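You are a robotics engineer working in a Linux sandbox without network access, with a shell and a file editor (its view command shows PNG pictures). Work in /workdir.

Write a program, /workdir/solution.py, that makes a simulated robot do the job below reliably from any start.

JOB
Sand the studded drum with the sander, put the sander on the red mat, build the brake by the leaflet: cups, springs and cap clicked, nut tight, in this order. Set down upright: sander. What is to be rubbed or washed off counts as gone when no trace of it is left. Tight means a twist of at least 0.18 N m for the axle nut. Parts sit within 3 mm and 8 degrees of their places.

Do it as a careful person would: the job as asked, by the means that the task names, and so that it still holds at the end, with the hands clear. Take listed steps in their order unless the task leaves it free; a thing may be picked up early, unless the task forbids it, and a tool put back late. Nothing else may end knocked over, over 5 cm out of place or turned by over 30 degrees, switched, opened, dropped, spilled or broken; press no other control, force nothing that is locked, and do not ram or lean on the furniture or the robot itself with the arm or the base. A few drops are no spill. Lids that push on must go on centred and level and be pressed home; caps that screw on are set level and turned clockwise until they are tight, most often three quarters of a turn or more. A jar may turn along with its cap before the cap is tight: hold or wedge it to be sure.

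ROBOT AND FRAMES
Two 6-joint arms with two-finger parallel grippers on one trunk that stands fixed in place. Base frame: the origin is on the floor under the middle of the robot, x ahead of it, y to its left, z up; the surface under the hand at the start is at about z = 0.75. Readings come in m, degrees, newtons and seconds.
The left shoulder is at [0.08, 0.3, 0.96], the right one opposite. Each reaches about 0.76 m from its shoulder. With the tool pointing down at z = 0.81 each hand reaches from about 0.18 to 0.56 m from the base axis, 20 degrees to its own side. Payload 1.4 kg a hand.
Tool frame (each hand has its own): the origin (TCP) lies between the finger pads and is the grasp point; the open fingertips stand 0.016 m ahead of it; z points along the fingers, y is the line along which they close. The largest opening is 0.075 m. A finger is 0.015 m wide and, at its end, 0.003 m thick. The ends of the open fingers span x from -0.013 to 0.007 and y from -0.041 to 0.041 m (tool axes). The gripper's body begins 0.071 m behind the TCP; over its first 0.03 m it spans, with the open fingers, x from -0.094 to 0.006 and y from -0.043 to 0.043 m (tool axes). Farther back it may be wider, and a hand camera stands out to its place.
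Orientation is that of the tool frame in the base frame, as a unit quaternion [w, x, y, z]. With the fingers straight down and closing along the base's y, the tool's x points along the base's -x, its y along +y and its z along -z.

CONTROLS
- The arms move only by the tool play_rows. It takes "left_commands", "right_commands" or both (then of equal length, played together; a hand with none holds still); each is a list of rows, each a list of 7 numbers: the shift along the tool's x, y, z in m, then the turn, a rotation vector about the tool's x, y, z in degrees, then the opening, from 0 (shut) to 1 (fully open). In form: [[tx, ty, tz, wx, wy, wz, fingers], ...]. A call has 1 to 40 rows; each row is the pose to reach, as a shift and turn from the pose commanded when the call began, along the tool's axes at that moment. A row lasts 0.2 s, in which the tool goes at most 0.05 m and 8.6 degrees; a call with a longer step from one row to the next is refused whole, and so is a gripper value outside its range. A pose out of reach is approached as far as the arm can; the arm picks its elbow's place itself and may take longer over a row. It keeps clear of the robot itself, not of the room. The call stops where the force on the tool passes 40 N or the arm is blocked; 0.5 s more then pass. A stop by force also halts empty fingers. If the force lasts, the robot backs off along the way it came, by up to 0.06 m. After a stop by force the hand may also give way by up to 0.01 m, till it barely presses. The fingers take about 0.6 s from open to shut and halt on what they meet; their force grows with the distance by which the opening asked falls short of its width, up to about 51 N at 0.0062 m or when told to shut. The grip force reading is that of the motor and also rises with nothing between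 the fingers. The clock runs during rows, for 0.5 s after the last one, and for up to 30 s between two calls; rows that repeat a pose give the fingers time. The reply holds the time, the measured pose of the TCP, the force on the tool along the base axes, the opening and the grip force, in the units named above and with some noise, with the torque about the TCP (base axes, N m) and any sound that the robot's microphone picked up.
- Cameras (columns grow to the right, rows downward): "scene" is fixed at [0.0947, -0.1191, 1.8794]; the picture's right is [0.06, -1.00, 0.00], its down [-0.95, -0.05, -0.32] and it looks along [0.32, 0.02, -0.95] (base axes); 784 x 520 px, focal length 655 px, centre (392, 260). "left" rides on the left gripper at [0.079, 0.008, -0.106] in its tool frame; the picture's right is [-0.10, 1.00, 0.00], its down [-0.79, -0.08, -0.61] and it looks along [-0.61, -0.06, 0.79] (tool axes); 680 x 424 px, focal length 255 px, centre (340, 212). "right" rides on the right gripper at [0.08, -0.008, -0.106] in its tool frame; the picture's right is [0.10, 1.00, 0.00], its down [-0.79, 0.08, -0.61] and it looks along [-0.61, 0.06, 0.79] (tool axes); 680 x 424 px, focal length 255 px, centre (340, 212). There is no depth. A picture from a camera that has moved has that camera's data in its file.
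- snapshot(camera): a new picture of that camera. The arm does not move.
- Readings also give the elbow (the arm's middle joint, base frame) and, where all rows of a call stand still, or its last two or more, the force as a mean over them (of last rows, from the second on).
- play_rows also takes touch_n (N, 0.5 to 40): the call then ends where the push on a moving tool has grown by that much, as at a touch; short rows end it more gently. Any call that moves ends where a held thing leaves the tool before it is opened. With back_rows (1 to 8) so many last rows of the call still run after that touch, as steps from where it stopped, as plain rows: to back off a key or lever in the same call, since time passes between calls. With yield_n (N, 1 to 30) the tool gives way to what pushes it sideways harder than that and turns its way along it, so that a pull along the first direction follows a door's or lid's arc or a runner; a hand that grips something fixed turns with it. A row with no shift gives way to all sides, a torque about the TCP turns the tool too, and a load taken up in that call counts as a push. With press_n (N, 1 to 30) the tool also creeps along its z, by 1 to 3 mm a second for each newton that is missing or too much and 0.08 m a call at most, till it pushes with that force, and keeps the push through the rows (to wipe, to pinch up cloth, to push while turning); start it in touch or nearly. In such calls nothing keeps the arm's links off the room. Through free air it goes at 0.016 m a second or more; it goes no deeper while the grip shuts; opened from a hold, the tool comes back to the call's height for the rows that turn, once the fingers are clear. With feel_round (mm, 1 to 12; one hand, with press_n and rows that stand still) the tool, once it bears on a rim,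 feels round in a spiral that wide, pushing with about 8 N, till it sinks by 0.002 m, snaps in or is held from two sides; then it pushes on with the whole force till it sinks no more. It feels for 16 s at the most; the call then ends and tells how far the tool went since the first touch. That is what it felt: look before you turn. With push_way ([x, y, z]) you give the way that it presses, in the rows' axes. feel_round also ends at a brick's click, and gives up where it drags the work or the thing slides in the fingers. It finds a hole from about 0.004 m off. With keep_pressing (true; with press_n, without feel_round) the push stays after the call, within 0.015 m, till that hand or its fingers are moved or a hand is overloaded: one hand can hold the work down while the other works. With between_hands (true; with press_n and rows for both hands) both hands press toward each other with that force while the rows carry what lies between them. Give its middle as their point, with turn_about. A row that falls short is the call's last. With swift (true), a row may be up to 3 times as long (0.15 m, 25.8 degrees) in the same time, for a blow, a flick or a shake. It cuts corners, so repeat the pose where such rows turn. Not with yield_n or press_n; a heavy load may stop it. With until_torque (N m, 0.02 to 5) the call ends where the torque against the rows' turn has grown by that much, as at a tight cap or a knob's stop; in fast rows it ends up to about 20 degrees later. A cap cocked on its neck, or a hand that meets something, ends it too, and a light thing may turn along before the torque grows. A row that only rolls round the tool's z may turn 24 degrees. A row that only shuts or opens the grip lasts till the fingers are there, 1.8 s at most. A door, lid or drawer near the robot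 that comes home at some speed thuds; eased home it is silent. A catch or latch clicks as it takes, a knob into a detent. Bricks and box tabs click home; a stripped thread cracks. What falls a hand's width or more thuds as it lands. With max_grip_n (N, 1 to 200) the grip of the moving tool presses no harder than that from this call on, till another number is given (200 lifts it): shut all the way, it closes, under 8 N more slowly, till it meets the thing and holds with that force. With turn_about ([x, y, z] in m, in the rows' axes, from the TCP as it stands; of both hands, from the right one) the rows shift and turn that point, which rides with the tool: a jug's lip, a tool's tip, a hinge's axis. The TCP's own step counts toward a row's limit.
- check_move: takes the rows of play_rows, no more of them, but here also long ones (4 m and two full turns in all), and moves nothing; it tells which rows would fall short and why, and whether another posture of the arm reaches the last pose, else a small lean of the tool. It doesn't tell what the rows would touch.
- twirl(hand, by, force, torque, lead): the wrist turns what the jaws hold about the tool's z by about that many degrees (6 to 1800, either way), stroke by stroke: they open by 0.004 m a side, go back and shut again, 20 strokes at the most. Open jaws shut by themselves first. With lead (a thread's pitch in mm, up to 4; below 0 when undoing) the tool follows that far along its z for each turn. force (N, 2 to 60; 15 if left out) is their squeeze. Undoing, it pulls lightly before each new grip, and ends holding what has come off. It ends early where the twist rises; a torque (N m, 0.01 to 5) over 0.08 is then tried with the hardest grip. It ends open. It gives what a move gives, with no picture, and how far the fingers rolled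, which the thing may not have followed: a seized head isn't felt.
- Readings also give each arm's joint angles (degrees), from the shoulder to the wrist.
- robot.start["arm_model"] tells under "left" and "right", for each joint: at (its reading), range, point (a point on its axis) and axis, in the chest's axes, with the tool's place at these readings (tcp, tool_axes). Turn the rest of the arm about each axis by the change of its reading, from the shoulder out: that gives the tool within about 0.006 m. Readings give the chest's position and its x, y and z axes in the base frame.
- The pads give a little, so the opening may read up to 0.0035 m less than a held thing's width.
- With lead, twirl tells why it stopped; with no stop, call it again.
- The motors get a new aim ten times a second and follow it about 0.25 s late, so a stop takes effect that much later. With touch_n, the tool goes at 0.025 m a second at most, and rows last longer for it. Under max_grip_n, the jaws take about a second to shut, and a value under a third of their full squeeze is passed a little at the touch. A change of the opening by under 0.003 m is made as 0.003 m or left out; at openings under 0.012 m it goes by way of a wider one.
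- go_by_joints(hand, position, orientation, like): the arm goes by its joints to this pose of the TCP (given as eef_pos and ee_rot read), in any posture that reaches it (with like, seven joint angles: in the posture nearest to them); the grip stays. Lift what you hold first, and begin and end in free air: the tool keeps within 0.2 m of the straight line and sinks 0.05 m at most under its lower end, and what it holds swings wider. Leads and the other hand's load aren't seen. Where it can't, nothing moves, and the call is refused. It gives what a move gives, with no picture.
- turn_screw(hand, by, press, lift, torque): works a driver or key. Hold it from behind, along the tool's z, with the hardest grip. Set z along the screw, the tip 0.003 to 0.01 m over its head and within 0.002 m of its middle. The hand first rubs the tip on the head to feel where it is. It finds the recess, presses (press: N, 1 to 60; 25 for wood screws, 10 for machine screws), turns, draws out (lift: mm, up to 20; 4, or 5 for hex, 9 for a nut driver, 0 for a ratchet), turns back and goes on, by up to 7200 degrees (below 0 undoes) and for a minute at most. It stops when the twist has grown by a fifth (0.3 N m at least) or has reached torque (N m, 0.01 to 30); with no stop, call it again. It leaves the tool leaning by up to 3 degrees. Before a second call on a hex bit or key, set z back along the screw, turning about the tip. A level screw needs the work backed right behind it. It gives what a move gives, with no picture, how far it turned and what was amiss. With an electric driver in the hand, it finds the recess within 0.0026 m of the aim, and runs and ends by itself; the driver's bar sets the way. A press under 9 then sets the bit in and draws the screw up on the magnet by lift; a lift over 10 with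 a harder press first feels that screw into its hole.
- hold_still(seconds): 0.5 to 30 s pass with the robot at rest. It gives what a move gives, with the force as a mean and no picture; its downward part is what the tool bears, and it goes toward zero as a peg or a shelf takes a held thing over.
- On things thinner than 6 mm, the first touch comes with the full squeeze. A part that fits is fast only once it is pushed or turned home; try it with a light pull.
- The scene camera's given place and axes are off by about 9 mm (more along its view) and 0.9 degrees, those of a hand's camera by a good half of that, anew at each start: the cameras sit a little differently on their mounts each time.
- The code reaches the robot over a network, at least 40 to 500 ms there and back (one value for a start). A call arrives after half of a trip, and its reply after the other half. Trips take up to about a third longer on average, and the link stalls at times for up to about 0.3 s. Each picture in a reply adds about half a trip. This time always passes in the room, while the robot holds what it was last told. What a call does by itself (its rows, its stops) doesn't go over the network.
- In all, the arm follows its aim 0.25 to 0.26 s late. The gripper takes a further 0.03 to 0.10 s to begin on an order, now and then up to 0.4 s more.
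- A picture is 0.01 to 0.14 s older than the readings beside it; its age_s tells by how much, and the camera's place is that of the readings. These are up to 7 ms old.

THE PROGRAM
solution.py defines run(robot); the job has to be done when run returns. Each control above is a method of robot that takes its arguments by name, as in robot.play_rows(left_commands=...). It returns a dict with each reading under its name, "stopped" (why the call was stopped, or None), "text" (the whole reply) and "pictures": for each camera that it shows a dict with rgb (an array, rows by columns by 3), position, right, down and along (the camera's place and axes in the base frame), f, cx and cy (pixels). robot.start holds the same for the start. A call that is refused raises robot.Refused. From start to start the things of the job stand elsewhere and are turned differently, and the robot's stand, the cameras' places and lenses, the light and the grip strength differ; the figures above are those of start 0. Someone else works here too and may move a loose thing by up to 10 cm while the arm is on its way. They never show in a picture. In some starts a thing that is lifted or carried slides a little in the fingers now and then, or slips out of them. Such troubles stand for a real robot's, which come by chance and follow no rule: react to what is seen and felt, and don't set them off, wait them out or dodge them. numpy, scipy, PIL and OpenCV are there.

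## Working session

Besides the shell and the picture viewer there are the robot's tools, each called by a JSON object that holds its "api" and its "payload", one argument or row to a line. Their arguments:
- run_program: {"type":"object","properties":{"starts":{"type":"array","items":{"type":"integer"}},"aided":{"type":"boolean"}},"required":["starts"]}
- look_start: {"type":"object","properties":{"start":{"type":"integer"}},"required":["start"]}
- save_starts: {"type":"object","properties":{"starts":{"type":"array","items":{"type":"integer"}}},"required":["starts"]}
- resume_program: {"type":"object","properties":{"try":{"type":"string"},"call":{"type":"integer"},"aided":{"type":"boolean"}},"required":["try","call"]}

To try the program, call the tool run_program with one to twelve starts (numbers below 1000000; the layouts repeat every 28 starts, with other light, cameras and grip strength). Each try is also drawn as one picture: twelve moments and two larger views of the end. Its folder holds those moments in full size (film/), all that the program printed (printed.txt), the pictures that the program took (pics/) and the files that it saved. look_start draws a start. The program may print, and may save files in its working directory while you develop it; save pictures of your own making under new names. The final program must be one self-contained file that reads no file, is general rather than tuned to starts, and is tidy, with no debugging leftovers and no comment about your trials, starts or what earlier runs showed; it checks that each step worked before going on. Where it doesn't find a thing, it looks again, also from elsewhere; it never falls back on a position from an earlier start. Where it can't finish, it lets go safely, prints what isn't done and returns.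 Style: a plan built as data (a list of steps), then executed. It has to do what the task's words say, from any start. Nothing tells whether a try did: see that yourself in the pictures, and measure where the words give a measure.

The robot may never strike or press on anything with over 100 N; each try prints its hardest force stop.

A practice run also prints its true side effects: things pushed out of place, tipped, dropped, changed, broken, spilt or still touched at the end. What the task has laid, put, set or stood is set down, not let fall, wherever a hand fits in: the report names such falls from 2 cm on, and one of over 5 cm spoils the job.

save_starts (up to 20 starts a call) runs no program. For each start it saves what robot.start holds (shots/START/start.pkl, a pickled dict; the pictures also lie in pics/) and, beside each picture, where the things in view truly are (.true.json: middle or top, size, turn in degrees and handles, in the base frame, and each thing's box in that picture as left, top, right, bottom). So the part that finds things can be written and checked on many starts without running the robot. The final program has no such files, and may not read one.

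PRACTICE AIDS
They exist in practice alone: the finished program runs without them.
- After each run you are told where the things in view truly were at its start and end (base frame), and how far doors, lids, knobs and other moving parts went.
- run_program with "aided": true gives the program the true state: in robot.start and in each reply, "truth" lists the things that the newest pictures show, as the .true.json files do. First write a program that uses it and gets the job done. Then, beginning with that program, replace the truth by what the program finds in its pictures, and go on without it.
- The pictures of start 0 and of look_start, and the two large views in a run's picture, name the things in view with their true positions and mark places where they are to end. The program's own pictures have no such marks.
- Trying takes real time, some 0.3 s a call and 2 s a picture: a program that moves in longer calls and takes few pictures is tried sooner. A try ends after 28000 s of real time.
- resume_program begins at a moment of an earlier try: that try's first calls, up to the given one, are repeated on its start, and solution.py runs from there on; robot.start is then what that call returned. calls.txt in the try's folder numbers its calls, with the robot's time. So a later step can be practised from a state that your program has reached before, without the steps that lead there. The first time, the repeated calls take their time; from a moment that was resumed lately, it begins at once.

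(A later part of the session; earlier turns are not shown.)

```bash
cd /workdir && cat src/r_job.py; cat tmp/run17.py; cat tmp/harness.py
```

```text
# ---------------------------------------------------------------------------------------------
# The steps of the job. Each can be begun again after a mishap, and checks its own result.
# ---------------------------------------------------------------------------------------------

JUST_SEATED = np.array([1.0, 1.0, 1.5, 1.5, 1.5, 1.5])


def sand_drum(cell):
    drum, rusty, tried = cell.the(DRUM), EIGHTHS, {angle: [] for angle in EIGHTHS}
    if cell.setbacks >= 2 or distance_from(nearer_hand(cell, drum), drum) > SANDING_REACH:
        empty_hands(cell)
        bring_drum_near(cell, drum)
    outward = heading(drum.pose[:3, 3] - shoulder(nearer_hand(cell, drum).side))
    hand = fetch(cell, cell.the(SANDER), shift(*drum.pose[:2, 3], 100) @ rz(outward) @ spins(4), 10).hand
    for _ in range(6):
        rusty = rusty_ones(cell, hand, drum, rusty)
        if not len(rusty):
            return
        for angle in rusty:
            with contextlib.suppress(NoWay):
                rub(cell, hand, drum, angle, tried[angle])
    raise Failed("some rust is left on the drum")


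def put_sander_on_mat(cell):
    sander, mat = cell.the(SANDER), cell.the(MAT)
    leg = fetch(cell, sander, mat.pose @ shift(z=5) @ spins(24))
    set_down(cell, leg.hand, leg.target)
    if np.linalg.norm((sander.pose - mat.pose)[:2, 3]) > 15:
        raise Failed("the sander is not on the mat")


def seated_pose(cell, seat):
    """Of a seat's poses, the one nearest to its thing."""
    return min(seat.poses, key=functools.partial(twist, inv(cell.plate.pose) @ cell.fitted[seat].pose))


def off_seat(cell, seat, pressed):
    """How far a fitted thing is from its seat, as a share of what is allowed; before it is pressed it may sit higher."""
    thing, pose = cell.fitted[seat], cell.plate.pose @ seated_pose(cell, seat)
    off = apply(thing.pose, thing.kind.middle) - apply(pose, thing.kind.middle)
    LOG("sits", off, lean(inv(pose) @ thing.pose), TT(thing))
    if seat.captive:
        return max(off[2], 0) / (4 if seat.deep else 2.9 if pressed else seat.entry + 4)
    tilt = lean(inv(pose) @ thing.pose) / (30 if thing.kind is SPRING else 8 if pressed else 15)
    return max(tilt, np.linalg.norm(off) / 2.9 if pressed else max(np.hypot(*off[:2]) / 3.5, abs(off[2]) / (seat.entry + 1)))


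def check_seat(cell, hand, seat, pressed=True):
    """Makes sure that a thing is in its seat; where one picture leaves doubt, others are taken from other sides."""
    thing = cell.fitted[seat]
    things = list(dict.fromkeys([*cell.marks, thing]))
    heights = np.arange(0, seat.entry + 1, 3) if seat.forces else ()
    if cell.look(hand, things, heights=heights) and off_seat(cell, seat, pressed) < (0.7 if pressed else 1):
        return
    thing.loosen([0, 0, 4, 0, 0, 0] if seat.captive else ASTRAY)
    sightings = 0
    for _, pose in itertools.islice(outlooks(cell, hand, apply(thing.pose, thing.kind.middle)), 3):
        with contextlib.suppress(NoWay):
            cell.travel(hand, pose)
            sightings += cell.look(hand, things, heights=heights)
    if sightings < 2 and seat.captive:
        return
    if sightings < 2 or off_seat(cell, seat, pressed) >= 1:
        del cell.fitted[seat]
        if sightings < 2:
            raise Lost(thing, "is not in its seat")
        if thing.kind is CYLINDER:
            put_aside(cell, thing)
        raise Failed(f"the {thing.kind.name} sat askew")


def insert(cell, seat):
    """Brings a loose part to its seat and lets it go there; gives the hand that did it."""
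    loose = [thing for thing in cell.things if thing.kind is seat.kind and thing not in cell.fitted.values()]
    thing = min(loose, key=lambda thing: (not thing.holder, np.linalg.norm((thing.pose - cell.the(DRUM).pose)[:2, 3])))
    leg = fetch(cell, thing, cell.plate.pose @ seat.poses, seat.entry + seat.clear)
    hand, goal, clicks = leg.hand, inv(cell.plate.pose) @ leg.target, leg.hand.clicks
    Insertion(cell, thing, seat, goal, leg.grasp.above).run()
    if seat.forces and hand.clicks == clicks and not (seat.clicks and leg.grasp.above):
        bear_down(hand, seat.forces[:3])
    if hand.clicks > clicks:
        cell.clicked.add(thing)
    height = (inv(cell.plate.pose @ goal) @ thing.pose)[2, 3]
    let_go(hand, seat.spare)
    cell.fitted[seat] = thing
    thing.put(goal, JUST_SEATED + [0, 0, max(height, 0), 5 * (seat.kind is SPRING), 0, 0], cell.plate)
    cell.back_off(hand, 40)
    return hand


def press_home(cell, hand, seat):
    """Presses a thing till it clicks or, if it is not made to click, till it is seen to be home."""
    thing = cell.fitted[seat]
    for count, allowed in enumerate((0, 0.55, 0.55, 0.7, 0.9)):
        if thing in cell.clicked:
            cell.look(hand, [*cell.marks, thing])
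            return
        check_seat(cell, hand, seat, False)
        if not seat.clicks and off_seat(cell, seat, True) < allowed:
            return
        if count < 4:
            clicks = sum(each.clicks for each in cell.hands)
            hand = press(cell, thing, cell.plate.pose @ seated_pose(cell, seat), seat.forces)
            play = [0, 0, 1, 5 * (seat.kind is SPRING), 0, 0] if seat.clicks else [0, 0, 3, 2, 2, 0]
            thing.put(seated_pose(cell, seat), JUST_SEATED + play, cell.plate)
            if sum(each.clicks for each in cell.hands) > clicks:
                cell.clicked.add(thing)
    if seat.clicks:
        del cell.fitted[seat]
    raise Failed(f"the {thing.kind.name} does not go home")


def fit(cell, seat):
    hand = insert(cell, seat) if seat not in cell.fitted else nearer_hand(cell, cell.plate)
    (press_home if seat.forces else check_seat)(cell, hand, seat)


def bring_drum_near(cell, drum):
    goal = lifting_place(cell, drum)
    for thing, gap in in_the_way(cell, drum, goal[None, :2, 3]).items():
        if gap[0] < 10 and thing.kind in MOVABLE:
            put_aside(cell, thing, lambda spot: path_gaps(drum, goal[None, :2, 3], spot[None])[0] > 55)
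    slide_drum(cell, drum, goal)


def fit_drum(cell, seat):
    drum = cell.the(DRUM)
    for _ in range(4):
        plan = carry_plan(cell, drum, drum.pose @ DRUM.turns, np.zeros(4))
        if plan:
            break
        bring_drum_near(cell, drum)
    else:
        raise Failed("the drum cannot be brought within reach of both hands")
    place, grasps, goal = plan
    goal = inv(cell.plate.pose) @ goal
    try:
        yoke = take_drum(cell, drum, place, grasps)
        yoke.bear((5, 9, 11))
        yoke.settle(shift(z=25) @ yoke.place, (8, 6, 2), 10)
        Lowering(cell, drum, seat, goal).run()
        yoke.bear((7, 3, 0))
    except Failed:
        leave_drum(cell, drum, shift(*drum.pose[:2, 3]) @ rz(heading(drum.pose[:3, 0])), None, JUST_FOUND)
        raise
    turned = rz(heading((inv(cell.plate.pose @ goal) @ drum.pose)[:3, 0]))
    leave_drum(cell, drum, goal @ turned, cell.plate, [0.5, 0.5, 1.5, 0.3, 0.3, 3])
    cell.fitted[seat] = drum
    cell.look(cell.hands[0], [drum])
    check_seat(cell, cell.hands[1], seat)


def tighten_nut(cell):
    tighten(cell, cell.the(NUT))


# ---------------------------------------------------------------------------------------------
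# The plan, and its execution.
# ---------------------------------------------------------------------------------------------

ANY_WAY, ACROSS = spins(24), rz([90, -90])
CLICK = {"forces": (14, 20, 25, 30), "clicks": True}


@dataclass
class Step:
    words: str
    action: object
    seat: Seat = None

    def do(self, cell):
        self.action(cell, *[self.seat] if self.seat else [])


PLAN = [
    Step("find the things", survey),
    Step("sand the drum", sand_drum),
    Step("put the sander on the red mat", put_sander_on_mat),
    Step("set the wheel cylinder in its pocket", fit, Seat(CYLINDER, shift(POCKET, 0, DECK) @ ACROSS, 4.2)),
    *(Step(f"lay the {kind.name} on its pins", fit, Seat(kind, shift(z=SHOE_WEB)[None], 11, point=(0, side * HOLD_DOWN[1], 0)))
      for kind, side in ((RIGHT_SHOE, -1), (LEFT_SHOE, 1))),
    *(Step(f"click the {name} cup on", fit, Seat(CUP, shift(0, side * HOLD_DOWN[1], SHOE_WEB + 2.1) @ ANY_WAY, 7.8, slack=4, **CLICK))
      for name, side in (("right", -1), ("left", 1))),
    *(Step(f"click the {name} spring in", fit,
           Seat(SPRING, shift(side * SPRING_HOLE[0], 0, SHOE_WEB + 7.3) @ ACROSS, 7.5, point=(0, 0, -13), slack=4, **CLICK))
      for name, side in (("far", 1), ("near", -1))),
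    Step("slide the inner bearing down the spindle", fit,
         Seat(BEARING, shift(z=COLLAR_TOP) @ ANY_WAY, SHOULDER_TOP - COLLAR_TOP, 32, captive=True)),
    Step("slide the spacer down the spindle", fit,
         Seat(SPACER, shift(z=COLLAR_TOP + 12) @ ANY_WAY, SHOULDER_TOP - COLLAR_TOP - 12, 32, captive=True)),
    Step("lower the drum over the shoes", fit_drum, Seat(DRUM, shift(z=DRUM_FOOT) @ ANY_WAY, 44, 85, (0, 0, 40), captive=True)),
    Step("press the outer bearing into the hub", fit,
         Seat(BEARING, shift(z=127) @ ANY_WAY, 11.5, 32, bite=1.7, forces=(10, 18, 25, 29, 29), spare=8, captive=True)),
    Step("lay the washer on", fit, Seat(WASHER, shift(z=139) @ ANY_WAY, 17.4, 15, spare=8, captive=True)),
    Step("set the nut on the spindle", fit, Seat(NUT, shift(z=NUT_START) @ ANY_WAY, 5.4, spare=8)),
    Step("tighten the nut", tighten_nut),
    Step("click the cap on", fit, Seat(CAP, shift(z=133) @ ANY_WAY, 6, 35, spare=8, **CLICK)),
]
ATTEMPTS = 14


def free_hands(cell):
    for hand in cell.hands:
        if not hand.parked:
            hand.weight *= bool(hand.held)
            hand.relax()
            if not hand.held and hand.jaws == 0:
                hand.play([hand.aim], hand.opening + 10)
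            cell.back_off(hand, 40)


def empty_hands(cell):
    for hand in cell.hands:
        if hand.held:
            put_aside(cell, hand.held)


def recover(cell, failure):
    """Frees the hands, finds what was lost, sets down what is held and sets up what has tipped over."""
    free_hands(cell)
    for thing in list(cell.lost):
        find_again(cell, thing)
        cell.lost.remove(thing)
    if not isinstance(failure, Lost):
        empty_hands(cell)
    for thing in cell.things:
        if thing.kind in TIPPED:
            empty_hands(cell)
            stand_up(cell, thing)


def carry_out(cell, step):
    """Does a step, beginning it again after a mishap; raises Failed if it cannot be done."""
    failure = None
    for cell.setbacks in range(ATTEMPTS):
        try:
            if failure:
                recover(cell, failure)
            return step.do(cell)
        except Failed as error:
            failure = error
            print(f"{step.words}: {failure}")
            LOG("FAILED", step.words, failure, WHERE())
            if isinstance(failure, Hopeless):
                break
            if isinstance(failure, Lost):
                cell.lost.add(failure.thing)
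    raise failure


def run(robot):
    cell = Cell(robot)
    for number, step in enumerate(PLAN):
        try:
            carry_out(cell, step)
        except Failed:
            with contextlib.suppress(Failed):
                free_hands(cell)
                empty_hands(cell)
            print("Not done:", "; ".join(step.words for step in PLAN[number:]))
            break
    else:
        print("The job is done.")
    with contextlib.suppress(Failed):
        cell.park_all()
def check_found(cell,T):
    o=[]
    for th in cell.things:
        c=[(np.linalg.norm(apply(th.pose,K.middle)-apply(q,K.middle)),min(np.linalg.norm(pose_step(inv(th.pose@u)@q)[3:]) for u in K.turns)) for K,q in map(truth_pose,T) if K is th.kind]
        if c: d,a=min(c); o.append(f'{d:.0f}' if d<12 and a<15 else f'{th.kind.name}!{d:.0f}/{a:.0f}')
    W=truth_pose(next(t for t in T if t['name']=='axle washer'))[1]@rz(90)@shift(180,35,-12)
    LOG('CHECK',pose_step(inv(W)@cell.plate.pose)[[0,1,5]],*o)
def run(robot):
    import glob
    robot=start_dev(robot); T=list(robot.truth or []); V0=View.__init__
    def wrapped(f):
        def g(s): p=f(s); T.extend(robot.truth or []); return p
        return g
    Hand.snapshot=wrapped(Hand.snapshot); Watcher.snapshot=wrapped(Watcher.snapshot)
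    def vi(s,p,eye,hiders,doubt=.5): V0(s,p,eye,hiders,doubt); robot.note('view',dict(eye=eye,hiders=hiders.astype(np.float32),doubt=doubt))
    View.__init__=vi
    if robot.start['clock']>0:
        def gap(c):
            r=max((h.reply for h in c.hands),key=lambda r:r['clock']); return sum(np.abs(np.subtract(r[k],robot.start[k])).sum() for k in ('left_eef_pos','right_eef_pos'))+abs(r['clock']-robot.start['clock'])/300
        cell,n=min(((load_state(robot,glob.glob(f'/workdir/runs/{a}*/state_{n}.pkl')[0]),n) for a,n in RESUME),key=lambda c:gap(c[0])); _DBG['n']=n; LOG('resumed',n,f'{gap(cell):.3f}')
    else: cell=Cell(robot); cell.step=0
    try:
        for k in range(cell.step,UPTO+1):
            LOG('STEP',k,PLAN[k].words,'t',cell.hands[0].reply['clock'] if hasattr(cell.hands[0],'reply') else 0,'cpu',_time.process_time())
            carry_out(cell,PLAN[k]); cell.step=k+1; save_state(cell,f'before {k+1}')
            if k==0 and T: check_found(cell,T)
        cell.park_all(); LOG('END ok')
    except Failed as e: LOG('END failed',k,e)
    except Exception: LOG('END crash',_tb.format_exc()[-900:])
from types import SimpleNamespace as NS
import pickle as _pk, time as _time, traceback as _tb
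np.set_printoptions(precision=2,suppress=True,linewidth=200)
class Rec:
    """logs all calls"""
    def __init__(s,robot):
        s._r=robot; s.start=robot.start; s.Refused=robot.Refused; s.f=open('calls.pkl','wb'); s.n=0; s.truth=robot.start.get('truth'); s.note('start',{},robot.start)
    def note(s,name,kw,r=None):
        if isinstance(r,dict) and r.get('pictures'):
            r=dict(r); r['pictures']={k:{**{a:b for a,b in v.items() if a!='rgb'},'png':cv2.imencode('.png',v['rgb'])[1]} for k,v in r['pictures'].items()}
        _pk.dump((name,kw,r),s.f); s.f.flush()
    def __getattr__(s,name):
        fn=getattr(s._r,name)
        def call(**kw):
            s.n+=1
            try: r=fn(**kw)
            except s.Refused as e: s.note(name,kw,str(e)); raise
            s.note(name,kw,r)
            if r.get('truth'): s.truth=r['truth']
            if r.get('heard'): LOG('HEARD',r['heard'])
            return r
        return call
TRUTH=True
_DBG=dict(n=0,robot=None,pics=True)
def LOG(*a):
    print(f"[{_DBG['robot'].n}]",*[f'{x:.1f}' if isinstance(x,float) else x.round(1) if isinstance(x,np.ndarray) else x for x in a],file=_DBG['log'],flush=True)
def DEBUG(cell,hand,pic,things,fit,good):
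    n=_DBG['robot'].n
    LOG('look',hand.side[0],*[f'{t.kind.name}:{s:.2f}/{c}' for t,s,c in zip(things,fit.scores,fit.counts)],f'f{min(fit.scores[-2:]):.2f} s{fit.surprise:.1f}','' if good else 'BAD')
    eye=inv(hand.camera(fit.mean)[0]); items=[(s.shape,eye@s.frame(fit.mean)[0]) for s in [t.sight for t in things]+hand.sights]
    faces=np.concatenate([apply(p,s.faces) for s,p in items]); px=[]
    for s,p in items[:len(things)]:
        P=apply(p,s.points[s.edges(inv(p)[:3,3])]); P=P[P[:,2]>10]; px.append(pic.project(P[~hidden(P,faces,2.5)]))
    if TRUTH: LOG('   T',*[(t['name'][:6],(np.array(t['centre'])*1000-BENCH).astype(int).tolist(),t['yaw'],t['tilt']) for t in _DBG['robot'].truth or [] if 'centre' in t and any(th.kind.name.split()[-1] in t['name'] and np.linalg.norm(np.array(t['centre'])*1000-BENCH-apply(th.pose,th.kind.middle))<30 for th in things if th.kind is not PLATE)])
    _DBG['robot'].note('overlay',dict(n=n,px=px,good=good,side=hand.side,names=[t.kind.name for t in things]))
def WHERE(): return ' '.join(f'{f.name}:{f.lineno}' for f in _tb.extract_tb(__import__('sys').exc_info()[2])[2:])
def TT(th):
    if not TRUTH: return ''
    c=apply(th.pose,th.kind.middle); L=[(np.linalg.norm(np.array(t['centre'])*1000-BENCH-c),t) for t in _DBG['robot'].truth or [] if 'centre' in t and th.kind.name.split()[-1] in t['name']]
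    if not L: return ''
    t=min(L,key=lambda a:a[0])[1]; return f"T{(np.array(t['centre'])*1000-BENCH).round().astype(int).tolist()}/{t['yaw']:.0f}/{t['tilt']}"
def start_dev(robot):
    robot=Rec(robot); _DBG['robot']=robot; _DBG['log']=open('log.txt','w'); return robot
def truth_pose(t):
    key='centre' if 'centre' in t else 'top'; p=np.array(t[key])*1000-BENCH; n=t['name']; T=shift(p[0],p[1],0)@rz(t['yaw'])
    if n=='relined shoe':
        T=shift(z=14)@T@rx(t['tilt'])@rz(90)@shift(.8,39,0)
        return (LEFT_SHOE,T@rx(180)) if t['tilt']>90 else (RIGHT_SHOE,T)
    if n=='return spring': return SPRING,(shift(z=16.2)@T if t['tilt']<30 else shift(z=5.3)@T@shift(y=-3.8)@rx(72))
    K={'hold-down cup':CUP,'wheel bearing':BEARING,'spacer tube':SPACER,'axle washer':WASHER,'axle nut':NUT,'dust cap':CAP,'sander':SANDER,'studded drum':DRUM,'wheel cylinder':CYLINDER,'red mat':MAT}.get(n)
    return K,(shift(z=12)@T if K is WASHER else T)
def save_state(cell,name):
    r=cell.robot
    for h in cell.hands+[cell.watcher]: h.robot=None
    cell.robot=None
    class P(_pk.Pickler):
        def persistent_id(s,o):
            if isinstance(o,Seat): return ('S',next(k for k,s in enumerate(PLAN) if s.seat is o))
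            if isinstance(o,Grasp):
                for k,v in list(globals().items()):
                    if isinstance(v,Kind) and k.isupper():
                        for i,g in enumerate(v.grasps):
                            if g is o: return ('G',k,i)
            if isinstance(o,Kind): return ('K',next(k for k,v in globals().items() if v is o and k.isupper()))
            if isinstance(o,type) and o.__name__ in globals() and globals()[o.__name__] is o and o.__module__==Kind.__module__: return ('K',o.__name__)
    with open(f'state_{r.n+_DBG["n"]}.pkl','wb') as f: P(f).dump(cell)
    cell.robot=r
    for h in cell.hands+[cell.watcher]: h.robot=r
    LOG('saved',name,r.n+_DBG['n'])
def load_state(robot,path):
    class U(_pk.Unpickler):
        def persistent_load(s,p): return PLAN[p[1]].seat if p[0]=='S' else globals()[p[1]].grasps[p[2]] if p[0]=='G' else globals()[p[1]]
    cell=U(open(path,'rb')).load(); cell.robot=robot
    if not hasattr(cell,'lost'): cell.lost=set()
    for h in cell.hands: h.shunned=getattr(h,"shunned",[]); h.measured=True
    if not hasattr(cell,'watcher'): cell.watcher=Watcher(NS(start=_pk.load(open('/workdir/shots/'+path.split('_start')[1].split('/')[0]+'/start.pkl','rb'))),cell.belief)
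    for h in cell.hands+[cell.watcher]: h.robot=robot
    return cell
def first(cell,K): return next(t for t in cell.things if t.kind is K and t.holder is None)
```

```bash
cd /workdir && cat src/a_base.py src/g_hand.py
```

```text
import contextlib
import functools
import itertools
from dataclasses import dataclass, replace

import cv2
import numpy as np
from scipy import ndimage
from scipy.optimize import least_squares, linear_sum_assignment
from scipy.spatial import Delaunay, cKDTree
from scipy.spatial.transform import Rotation

# ---------------------------------------------------------------------------------------------
# Poses. Lengths are in mm, angles in degrees; z = 0 is the bench top.
# ---------------------------------------------------------------------------------------------

BENCH = np.array([0.0, 0.0, 750.0])
UP = np.array([0.0, 0.0, 1.0])


def unit(v):
    v = np.asarray(v, float)
    return v / np.maximum(np.linalg.norm(v, axis=-1, keepdims=True), 1e-12)


def shift(x=0.0, y=0.0, z=0.0):
    pose = np.eye(4)
    pose[:3, 3] = x, y, z
    return pose


def turn(rotvec):
    pose = np.eye(4)
    pose[:3, :3] = Rotation.from_rotvec(rotvec, degrees=True).as_matrix()
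    return pose


def _axis_turn(i, j, angle):
    angle = np.radians(angle)
    pose = np.zeros(angle.shape + (4, 4)) + np.eye(4)
    pose[..., i, i] = pose[..., j, j] = np.cos(angle)
    pose[..., j, i] = np.sin(angle)
    pose[..., i, j] = -pose[..., j, i]
    return pose


def rx(angle):
    return _axis_turn(1, 2, angle)


def ry(angle):
    return _axis_turn(2, 0, angle)


def rz(angle):
    return _axis_turn(0, 1, angle)


def inv(pose):
    out = np.eye(4)
    out[:3, :3] = pose[:3, :3].T
    out[:3, 3] = -pose[:3, :3].T @ pose[:3, 3]
    return out


def apply(pose, points):
    """Points moved by a pose, or one list of points by each of many poses."""
    place = pose[:3, 3] if pose.ndim == 2 else pose[..., None, :3, 3]
    return np.asarray(points, float) @ np.swapaxes(pose[..., :3, :3], -1, -2) + place


def step_pose(step):
    """The pose made of a shift (first three numbers) and a rotation vector (last three)."""
    pose = turn(step[3:])
    pose[:3, 3] = step[:3]
    return pose


def pose_step(pose):
    return np.r_[pose[:3, 3], Rotation.from_matrix(pose[:3, :3]).as_rotvec(degrees=True)]


def adjoint(pose):
    """Maps a small step of a frame, in its own axes, to the same motion in the outer axes."""
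    out = np.zeros((6, 6))
    out[:3, :3] = out[3:, 3:] = pose[:3, :3]
    out[:3, 3:] = np.radians(np.cross(pose[:3, 3], pose[:3, :3].T).T)
    return out


def angle_of(x, y):
    return np.degrees(np.arctan2(y, x))


def heading(v):
    return float(angle_of(v[0], v[1]))


def wrap(angle, period=360.0):
    return (angle + period / 2) % period - period / 2


def lean(pose):
    """The angle between a pose's z and the vertical."""
    return float(np.degrees(np.arccos(np.clip(pose[2, 2], -1, 1))))


def twist(first, second):
    """The angle between two poses."""
    return np.linalg.norm(pose_step(inv(first) @ second)[3:])


def along(start, end):
    """A pose at one point whose z points at another."""
    way = unit(np.subtract(end, start))
    return shift(*start) @ rz(heading(way)) @ ry(np.degrees(np.arccos(way[2])))


def arc(radius, first, last, count, centre=(0.0, 0.0)):
    angles = np.radians(np.linspace(first, last, count))
    return np.c_[np.cos(angles), np.sin(angles)] * radius + centre


def ring(radius, count=16, centre=(0.0, 0.0)):
    return arc(radius, 0, 360, count + 1, centre)[:-1]


def box(x0, x1, y0, y1):
    return np.array([[x0, y0], [x1, y0], [x1, y1], [x0, y1]], float)

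# ---------------------------------------------------------------------------------------------
# A hand: where it truly is, and how its soft, sticky joints are brought to a pose.
# ---------------------------------------------------------------------------------------------

FULL_OPENING = 75.0
JOINT_RANGE = np.array([[-140, -80, 24, -84, 8, -114], [80, 112, 170, 84, 172, 114]])
USUAL_TORQUES = np.array([0, 9, 5, 0.7, 0, 0])
PLAY = 0.18
ERROR_SIGMA = np.array([[1.0, 0.8, 0.8, 2.2, 1.8, 2.2],       # of the joints' zeros
                        [0.0, 0.03, 0.04, 0.15, 0.15, 0.2],   # of their bend under 1 N m
                        [0.04, 0.03, 0.02, 0.02, 0.04, 0.04]])  # of their backlash
ERROR_MEAN = np.array([[0.0] * 6, [0.0, 0.045, 0.03, 0.6, 0.7, 0.3], [0.16, 0.04, 0.0, 0.0, 0.07, 0.06]])
WOBBLE = np.array([0.05, 0.04, 0.05, 0.12, 0.12, 0.12])
REACH_ERROR = (-3.0, 2.5)   # mean and spread

# z; x of the edge on the camera's side and of the far edge; y of the inner and the outer face
FINGER_SECTIONS = [(-49, 6.3, -67.1, 3.1, 23.4), (-39, 6.3, -56.2, 2.6, 19.3), (-27, 6.3, -44.4, 2.0, 14.3),
                   (-15, 6.3, -33.5, 1.5, 9.0), (-3, 6.2, -23.1, 0.95, 6.0), (7, 6.2, -14.6, 0.5, 4.5),
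                   (14, 6.2, -8.6, 0.2, 3.2), (16, 5.5, -6.2, 0.3, 2.9), (17, 4.2, -4.1, 0.6, 2.3)]
FINGERS = {s: loft([[(x, s * y, z) for x, y in [(far, inner), (near, inner), (near, outer), (far, outer)][::s]]
                    for z, near, far, inner, outer in FINGER_SECTIONS], BLACK, ends=(0, 1)) for s in (1, -1)}
PALM = (prism(box(-95, 8, -66, 66), -84, -49, BLACK) + prism(box(-85, -10, -34, 34), -250, -84, BLACK)).faces
STALK = (prism(box(0, 70, -10, 10), -126, -102, BLACK) + prism(box(62, 104, -32, 32), -134, -92, BLACK)).faces
BEAM = prism(ring(48, 6), -0.15, 1.15, BLACK).faces


def read_pose(reply, side):
    pose = shift(*np.array(reply[f"{side}_eef_pos"]) * 1000 - BENCH)
    pose[:3, :3] = Rotation.from_quat(np.roll(reply[f"{side}_ee_rot"], -1)).as_matrix()
    return pose


class Gripper:
    """Where a hand, its fingers and its camera truly are, given the readings."""

    def __init__(self, belief, side, start):
        self.belief, self.side = belief, side
        self.mount = inv(read_pose(start, side)) @ Picture(start["pictures"][side]).told
        self.joints, self.slack = np.delete(start[f"{side}_joint angles"], 2), np.zeros(6)
        self.opening = FULL_OPENING
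        self.weight, self.bears = 0.0, np.zeros(3)   # of the load, and where on the tool it hangs
        self.push = np.zeros(3)                      # the force that the tool is to put on what it touches
        self.forget()
        self.read(start)

    def forget(self):
        """Begins with what holds for any such arm. Pictures do not tell how far out things are, all together; its reach does."""
        belief, side, joints = self.belief, self.side, self.joints
        belief.reset((side, "errors"), ERROR_SIGMA.ravel(), ERROR_MEAN.ravel())
        belief.reset((side, "wobble"), WOBBLE)
        belief.reset((side, "foot"), [4.0, 3.0, 2.0, 0.3, 0.5, 0.0])
        belief.reset((side, "mount"), [3.2, 3.2, 5.5, 0.3, 0.3, 0.3])
        belief.reset((side, "jaws"), [0.2])
        usual = tool_pose([*shoulder(side)[:2] + [480, 0], 80], 0, 35)
        self.joints = inverse(side, usual)
        self.terms = self.error_terms(self.joints, np.zeros(6))
        pose, motion = self.frame(belief.mean)
        belief.tell((adjoint(shift(*-pose[:3, 3])) @ motion)[0], usual[0, 3] - pose[0, 3] + REACH_ERROR[0], REACH_ERROR[1])
        self.joints, self.terms, self.measured = joints, self.error_terms(joints, self.slack), False

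    def read(self, reply, way=()):
        """Takes in a reply; way: joint angles that the arm has passed since the last one."""
        joints = inverse(self.side, read_pose(reply, self.side))
        told = np.delete(reply[f"{self.side}_joint angles"], 2)
        if not np.abs(joints - told).max() < 0.5:
            joints = told
        steps = np.diff([self.joints, *way, joints], axis=0)
        for step in steps:
            self.slack = np.clip(self.slack + step / PLAY, -1, 1)
        kept = np.exp(-np.abs(steps).sum(0) / 12)
        self.belief.fade((self.side, "wobble"), kept, WOBBLE * np.sqrt(1 - kept ** 2))
        opening = reply[f"{self.side}_opening"] * 1000
        if opening != self.opening:
            self.belief.reset((self.side, "jaws"), [0.1 if opening > FULL_OPENING - 0.5 else 0.4 if opening else 3.0])
        self.joints, self.opening = joints, opening
        self.force = np.array(reply[f"{self.side}_ft_force"])
        self.torque = np.array(reply[f"{self.side}_wrist_torque"])
        self.terms = self.error_terms(joints, self.slack)

    def burden(self, joints):
        """The torques on the joints from the load and from the push."""
        point = apply(forward(self.side, joints), self.bears)
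        return joint_torques(self.side, joints, -self.weight * UP - self.push, point)

    def error_terms(self, joints, slack):
        torques = weight_torques(self.side, joints) + self.burden(joints) - USUAL_TORQUES
        return np.hstack([np.eye(6), np.diag(torques), -np.diag(slack)])

    def error(self, x):
        blocks = self.belief.blocks
        return self.terms @ x[blocks[self.side, "errors"]] + x[blocks[self.side, "wobble"]]

    def frame(self, x):
        links = link_poses(self.side, self.joints + self.error(x))
        motion, turns = np.zeros((6, len(x))), screws(self.side, links)
        motion[:, self.belief.blocks[self.side, "errors"]] = turns @ self.terms
        motion[:, self.belief.blocks[self.side, "wobble"]] = turns
        motion[:, self.belief.blocks[self.side, "foot"]] = adjoint(shift(*shoulder(self.side)))
        return self.foot(x) @ links[-1], motion

    def foot(self, x):
        place = shift(*shoulder(self.side))
        return place @ step_pose(x[self.belief.blocks[self.side, "foot"]]) @ inv(place)

    def camera(self, x):
        return self.belief.stepped(x, (self.side, "mount"), self.mount, self.mount, self.frame)

    def finger(self, sign, x):
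        (pose, motion), block = self.frame(x), self.belief.blocks[self.side, "jaws"]
        motion[:3, block] = sign * pose[:3, 1:2] / 2
        return pose @ shift(y=sign * (self.opening + x[block][0]) / 2), motion

    @property
    def pose(self):
        return self.frame(self.belief.mean)[0]

    @property
    def eye(self):
        return self.camera(self.belief.mean)[0]

    @property
    def body(self):
        return apply(self.pose, PALM)

    @property
    def fingers(self):
        return np.concatenate([apply(sight.frame(self.belief.mean)[0], sight.shape.faces) for sight in self.sights])

    @property
    def solid(self):
        """All of the hand and the arm that may hide things from another camera."""
        joints = [link[:3, 3] for link in link_poses(self.side, self.joints)[1:5]]
        arm = [apply(along(*pair), BEAM * [1, 1, np.linalg.norm(pair[1] - pair[0])]) for pair in itertools.pairwise(joints)]
        return np.concatenate([self.body, apply(self.pose, STALK), self.fingers, *arm])

    @property
    def sights(self):
        return [Sight(shape, functools.partial(self.finger, sign)) for sign, shape in FINGERS.items()]


ROWS_PER_CALL, ROW_SHIFT, ROW_TURN = 40, 42.0, 7.5
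FRICTION = np.array([0.3, 0.9, 0.6, 0.55, 0.5, 0.45])           # how far each joint trails its aim
STIFFNESS = np.array([1.4, 1.4, 1.4, 0.175, 0.175, 0.175])       # N m for each degree that it trails


class Failed(Exception):
    """A step did not work."""


class Lost(Failed):
    """A thing is not where it was thought to be."""

    def __init__(self, thing, words="is not where it should be"):
        super().__init__(f"the {thing.kind.name} {words}")
        self.thing = thing


class Hopeless(Failed):
    """It is of no use to try the step again."""


class NoWay(Failed):
    """A hand has not moved, as there is no free way."""


def between(first, second, share):
    """The pose that is a share of the way from one pose to another."""
    return first @ step_pose(share * pose_step(inv(first) @ second))


def row_count(first, second, pace):
    step = pose_step(inv(first) @ second)
    return max(np.linalg.norm(step[:3]) / min(pace, ROW_SHIFT), np.linalg.norm(step[3:]) / ROW_TURN)


class Hand(Gripper):
    stays = False   # where it is, while the other one moves

    def __init__(self, robot, belief, side):
        super().__init__(belief, side, robot.start)
        self.robot, self.aim, self.jaws, self.synced = robot, self.joints.copy(), FULL_OPENING, False
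        self.ahead, self.bias = np.zeros(6), np.zeros(6)
        self.held, self.grasp, self.parked, self.clicks = None, None, False, 0
        self.shunned = []   # poses at which something has not worked

    def joints_for(self, pose, short=7.0):
        """The readings at which the tool is truly at a pose, or falls a little short of it."""
        joints = inverse(self.side, inv(self.foot(self.belief.mean)) @ pose, short)
        if np.isnan(joints).any():
            raise Failed(f"the {self.side} arm is too short")
        errors = self.belief.mean[self.belief.blocks[self.side, "errors"]]
        return joints - self.error(self.belief.mean) - (self.error_terms(joints, self.slack) - self.terms) @ errors

    def play(self, aims, jaws=None, **options):
        """Sends joint aims as rows, and tells why the robot stopped, if it did."""
        self.jaws = self.jaws if jaws is None else float(np.clip(jaws, 0, FULL_OPENING))
        rows, stride = [], 3.0 if options.get("swift") else 1.05
        for ends in itertools.pairwise([self.aim, *np.clip(aims, JOINT_RANGE[0] - 4, JOINT_RANGE[1] + 3)]):
            for count in itertools.count(2):
                way = np.linspace(*ends, count)
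                if all(row_count(*step, ROW_SHIFT) < stride for step in itertools.pairwise(forward(self.side, way))):
                    break
            rows += list(way[1:])
        for first in range(0, len(rows), ROWS_PER_CALL):
            batch = np.array(rows[first:first + ROWS_PER_CALL])
            origin = inv(forward(self.side, self.aim))
            commands = [[*pose_step(origin @ forward(self.side, aim)) / [1e3, 1e3, 1e3, 1, 1, 1], self.jaws / FULL_OPENING]
                        for aim in batch]
            reply = self.call(self.robot.play_rows, **{f"{self.side}_commands": np.array(commands).tolist()}, **options)
            way = list(itertools.accumulate(batch, lambda q, aim: np.clip(q, aim - FRICTION, aim + FRICTION),
                                            initial=self.joints))
            self.read(reply, way if not reply["stopped"] and np.abs(batch - self.aim).max() > 4 else ())
            self.aim = batch[-1]
            trouble = reply["stopped"] or next((reply[key] for key in reply if "out of reach" in key), None)
            if trouble:
                self.aim, self.synced = self.joints.copy(), False
            self.check_hold()
            if trouble:
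                return trouble
        return None

    def call(self, control, **arguments):
        try:
            self.reply = control(**arguments)
        except self.robot.Refused as refusal:
            raise Failed(f"the {self.side} arm refused a move: {refusal}") from None
        self.clicks += "snap" in str(self.reply.get("heard"))
        return self.reply

    def check_hold(self):
        if self.held and (self.opening < max(self.grasp.width - 7, self.grasp.width / 3) or "left the tool" in str(self.reply["stopped"])):
            thing, self.held = self.held, None
            raise Lost(thing)

    def jump(self, aim):
        """Gives the robot a joint aim outright, and tells why it stopped, if it did."""
        pose = forward(self.side, aim)
        quaternion = np.roll(Rotation.from_matrix(pose[:3, :3]).as_quat(), 1)
        try:
            self.read(self.call(self.robot.go_by_joints, hand=self.side, position=((pose[:3, 3] + BENCH) / 1000).tolist(),
                                orientation=quaternion.tolist(), like=np.insert(aim, 2, 0).tolist()))
        except Failed:
            return self.read(self.call(self.robot.hold_still, seconds=0.5)) if self.stays else self.play([aim])
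        self.synced = not self.reply["stopped"]
        self.aim = aim if self.synced else self.joints.copy()
        self.check_hold()
        return self.reply["stopped"]

    def relax(self):
        """Stops pushing, and stays where it is."""
        self.push = np.zeros(3)
        self.follow([self.joints])

    def sync(self):
        """In free air: the robot's own aim is unknown after a stop."""
        if not self.synced:
            self.jump(self.aim)

    @property
    def friction(self):
        """The shoulder sticks the more, the more it bears."""
        return FRICTION + 0.06 * (weight_torques(self.side, self.joints)[1] - 8.5) * np.eye(6)[1]

    def lead(self, way):
        """Aims that draw the joints along a way: each runs ahead by its friction and by its burden."""
        aims, friction = [], self.friction
        for last, joints in zip([self.joints, *way], way):
            self.ahead = np.clip(self.ahead + 6 * (joints - last), -friction, friction)
            aims.append(joints + self.ahead + self.bias - self.burden(joints) / STIFFNESS)
        return aims

    def follow(self, way, jaws=None, **options):
        return self.play(self.lead(way), jaws, **options)

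    def line(self, goal, pace=ROW_SHIFT, start=None):
        """The joint readings along a straight line to a pose."""
        start = self.pose if start is None else start
        count = max(1, int(np.ceil(row_count(start, goal, pace))))
        return [self.joints_for(between(start, goal, k / count)) for k in range(1, count + 1)]

    def go(self, goal, pace=ROW_SHIFT, jaws=None, **options):
        return self.follow(self.line(goal, pace), jaws, **options)

    def settle(self, goal, point=(0, 0, 0), tolerance=(1.0, 1.0), tries=6):
        """Brings a point of the tool to where a pose has it, within tolerances sideways and in height."""
        bias = self.bias
        for attempt in range(tries + 1):
            miss = apply(goal, point) - apply(self.pose, point)
            off = max(np.hypot(*miss[:2]) / tolerance[0], abs(miss[2]) / tolerance[1])
            if off < 1 or attempt == tries:
                self.bias = self.bias if off < 2.5 else bias   # else it was not friction that held it up
                return off
            self.play([self.nudge(self.joints_for(goal))])

    def nudge(self, target):
        """The aim that works the joints, which have stuck short of a target, on towards it."""
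        error, friction = target - self.joints, self.friction
        self.ahead = np.clip(np.where(error * self.ahead < 0, 0.4 * self.ahead, self.ahead) + 3 * error, -friction, friction)
        self.bias = np.clip(self.bias + np.where(np.abs(self.ahead) == friction, 0.3 * error.clip(-1, 1), 0), -1.2, 1.2)
        return target + self.ahead + self.bias - self.burden(target) / STIFFNESS

    @property
    def points(self):
        """Points all over the hand and the forearm."""
        elbow, wrist, swing = (link[:3, 3] for link in link_poses(self.side, self.joints)[2:5])
        centres = np.r_[apply(self.pose, HAND_BALLS[:, :3]), np.linspace(elbow, wrist, 8), [swing]]
        radii = np.r_[HAND_BALLS[:, 3], [ARM_RADIUS] * 9]
        skin = centres[:, None] + radii[:, None, None] * ALL_ROUND
        return np.r_[skin.reshape(-1, 3), apply(self.pose, finger_points(self.opening))]

    def snapshot(self):
        return Picture(self.robot.snapshot(camera=self.side)["pictures"][self.side])


def tool_pose(position, yaw, pitch, roll=0.0):
    """The fingers point down, then are raised by pitch towards the heading yaw."""
    return shift(*position) @ rz(yaw) @ ry(180 - pitch) @ rz(roll)
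```

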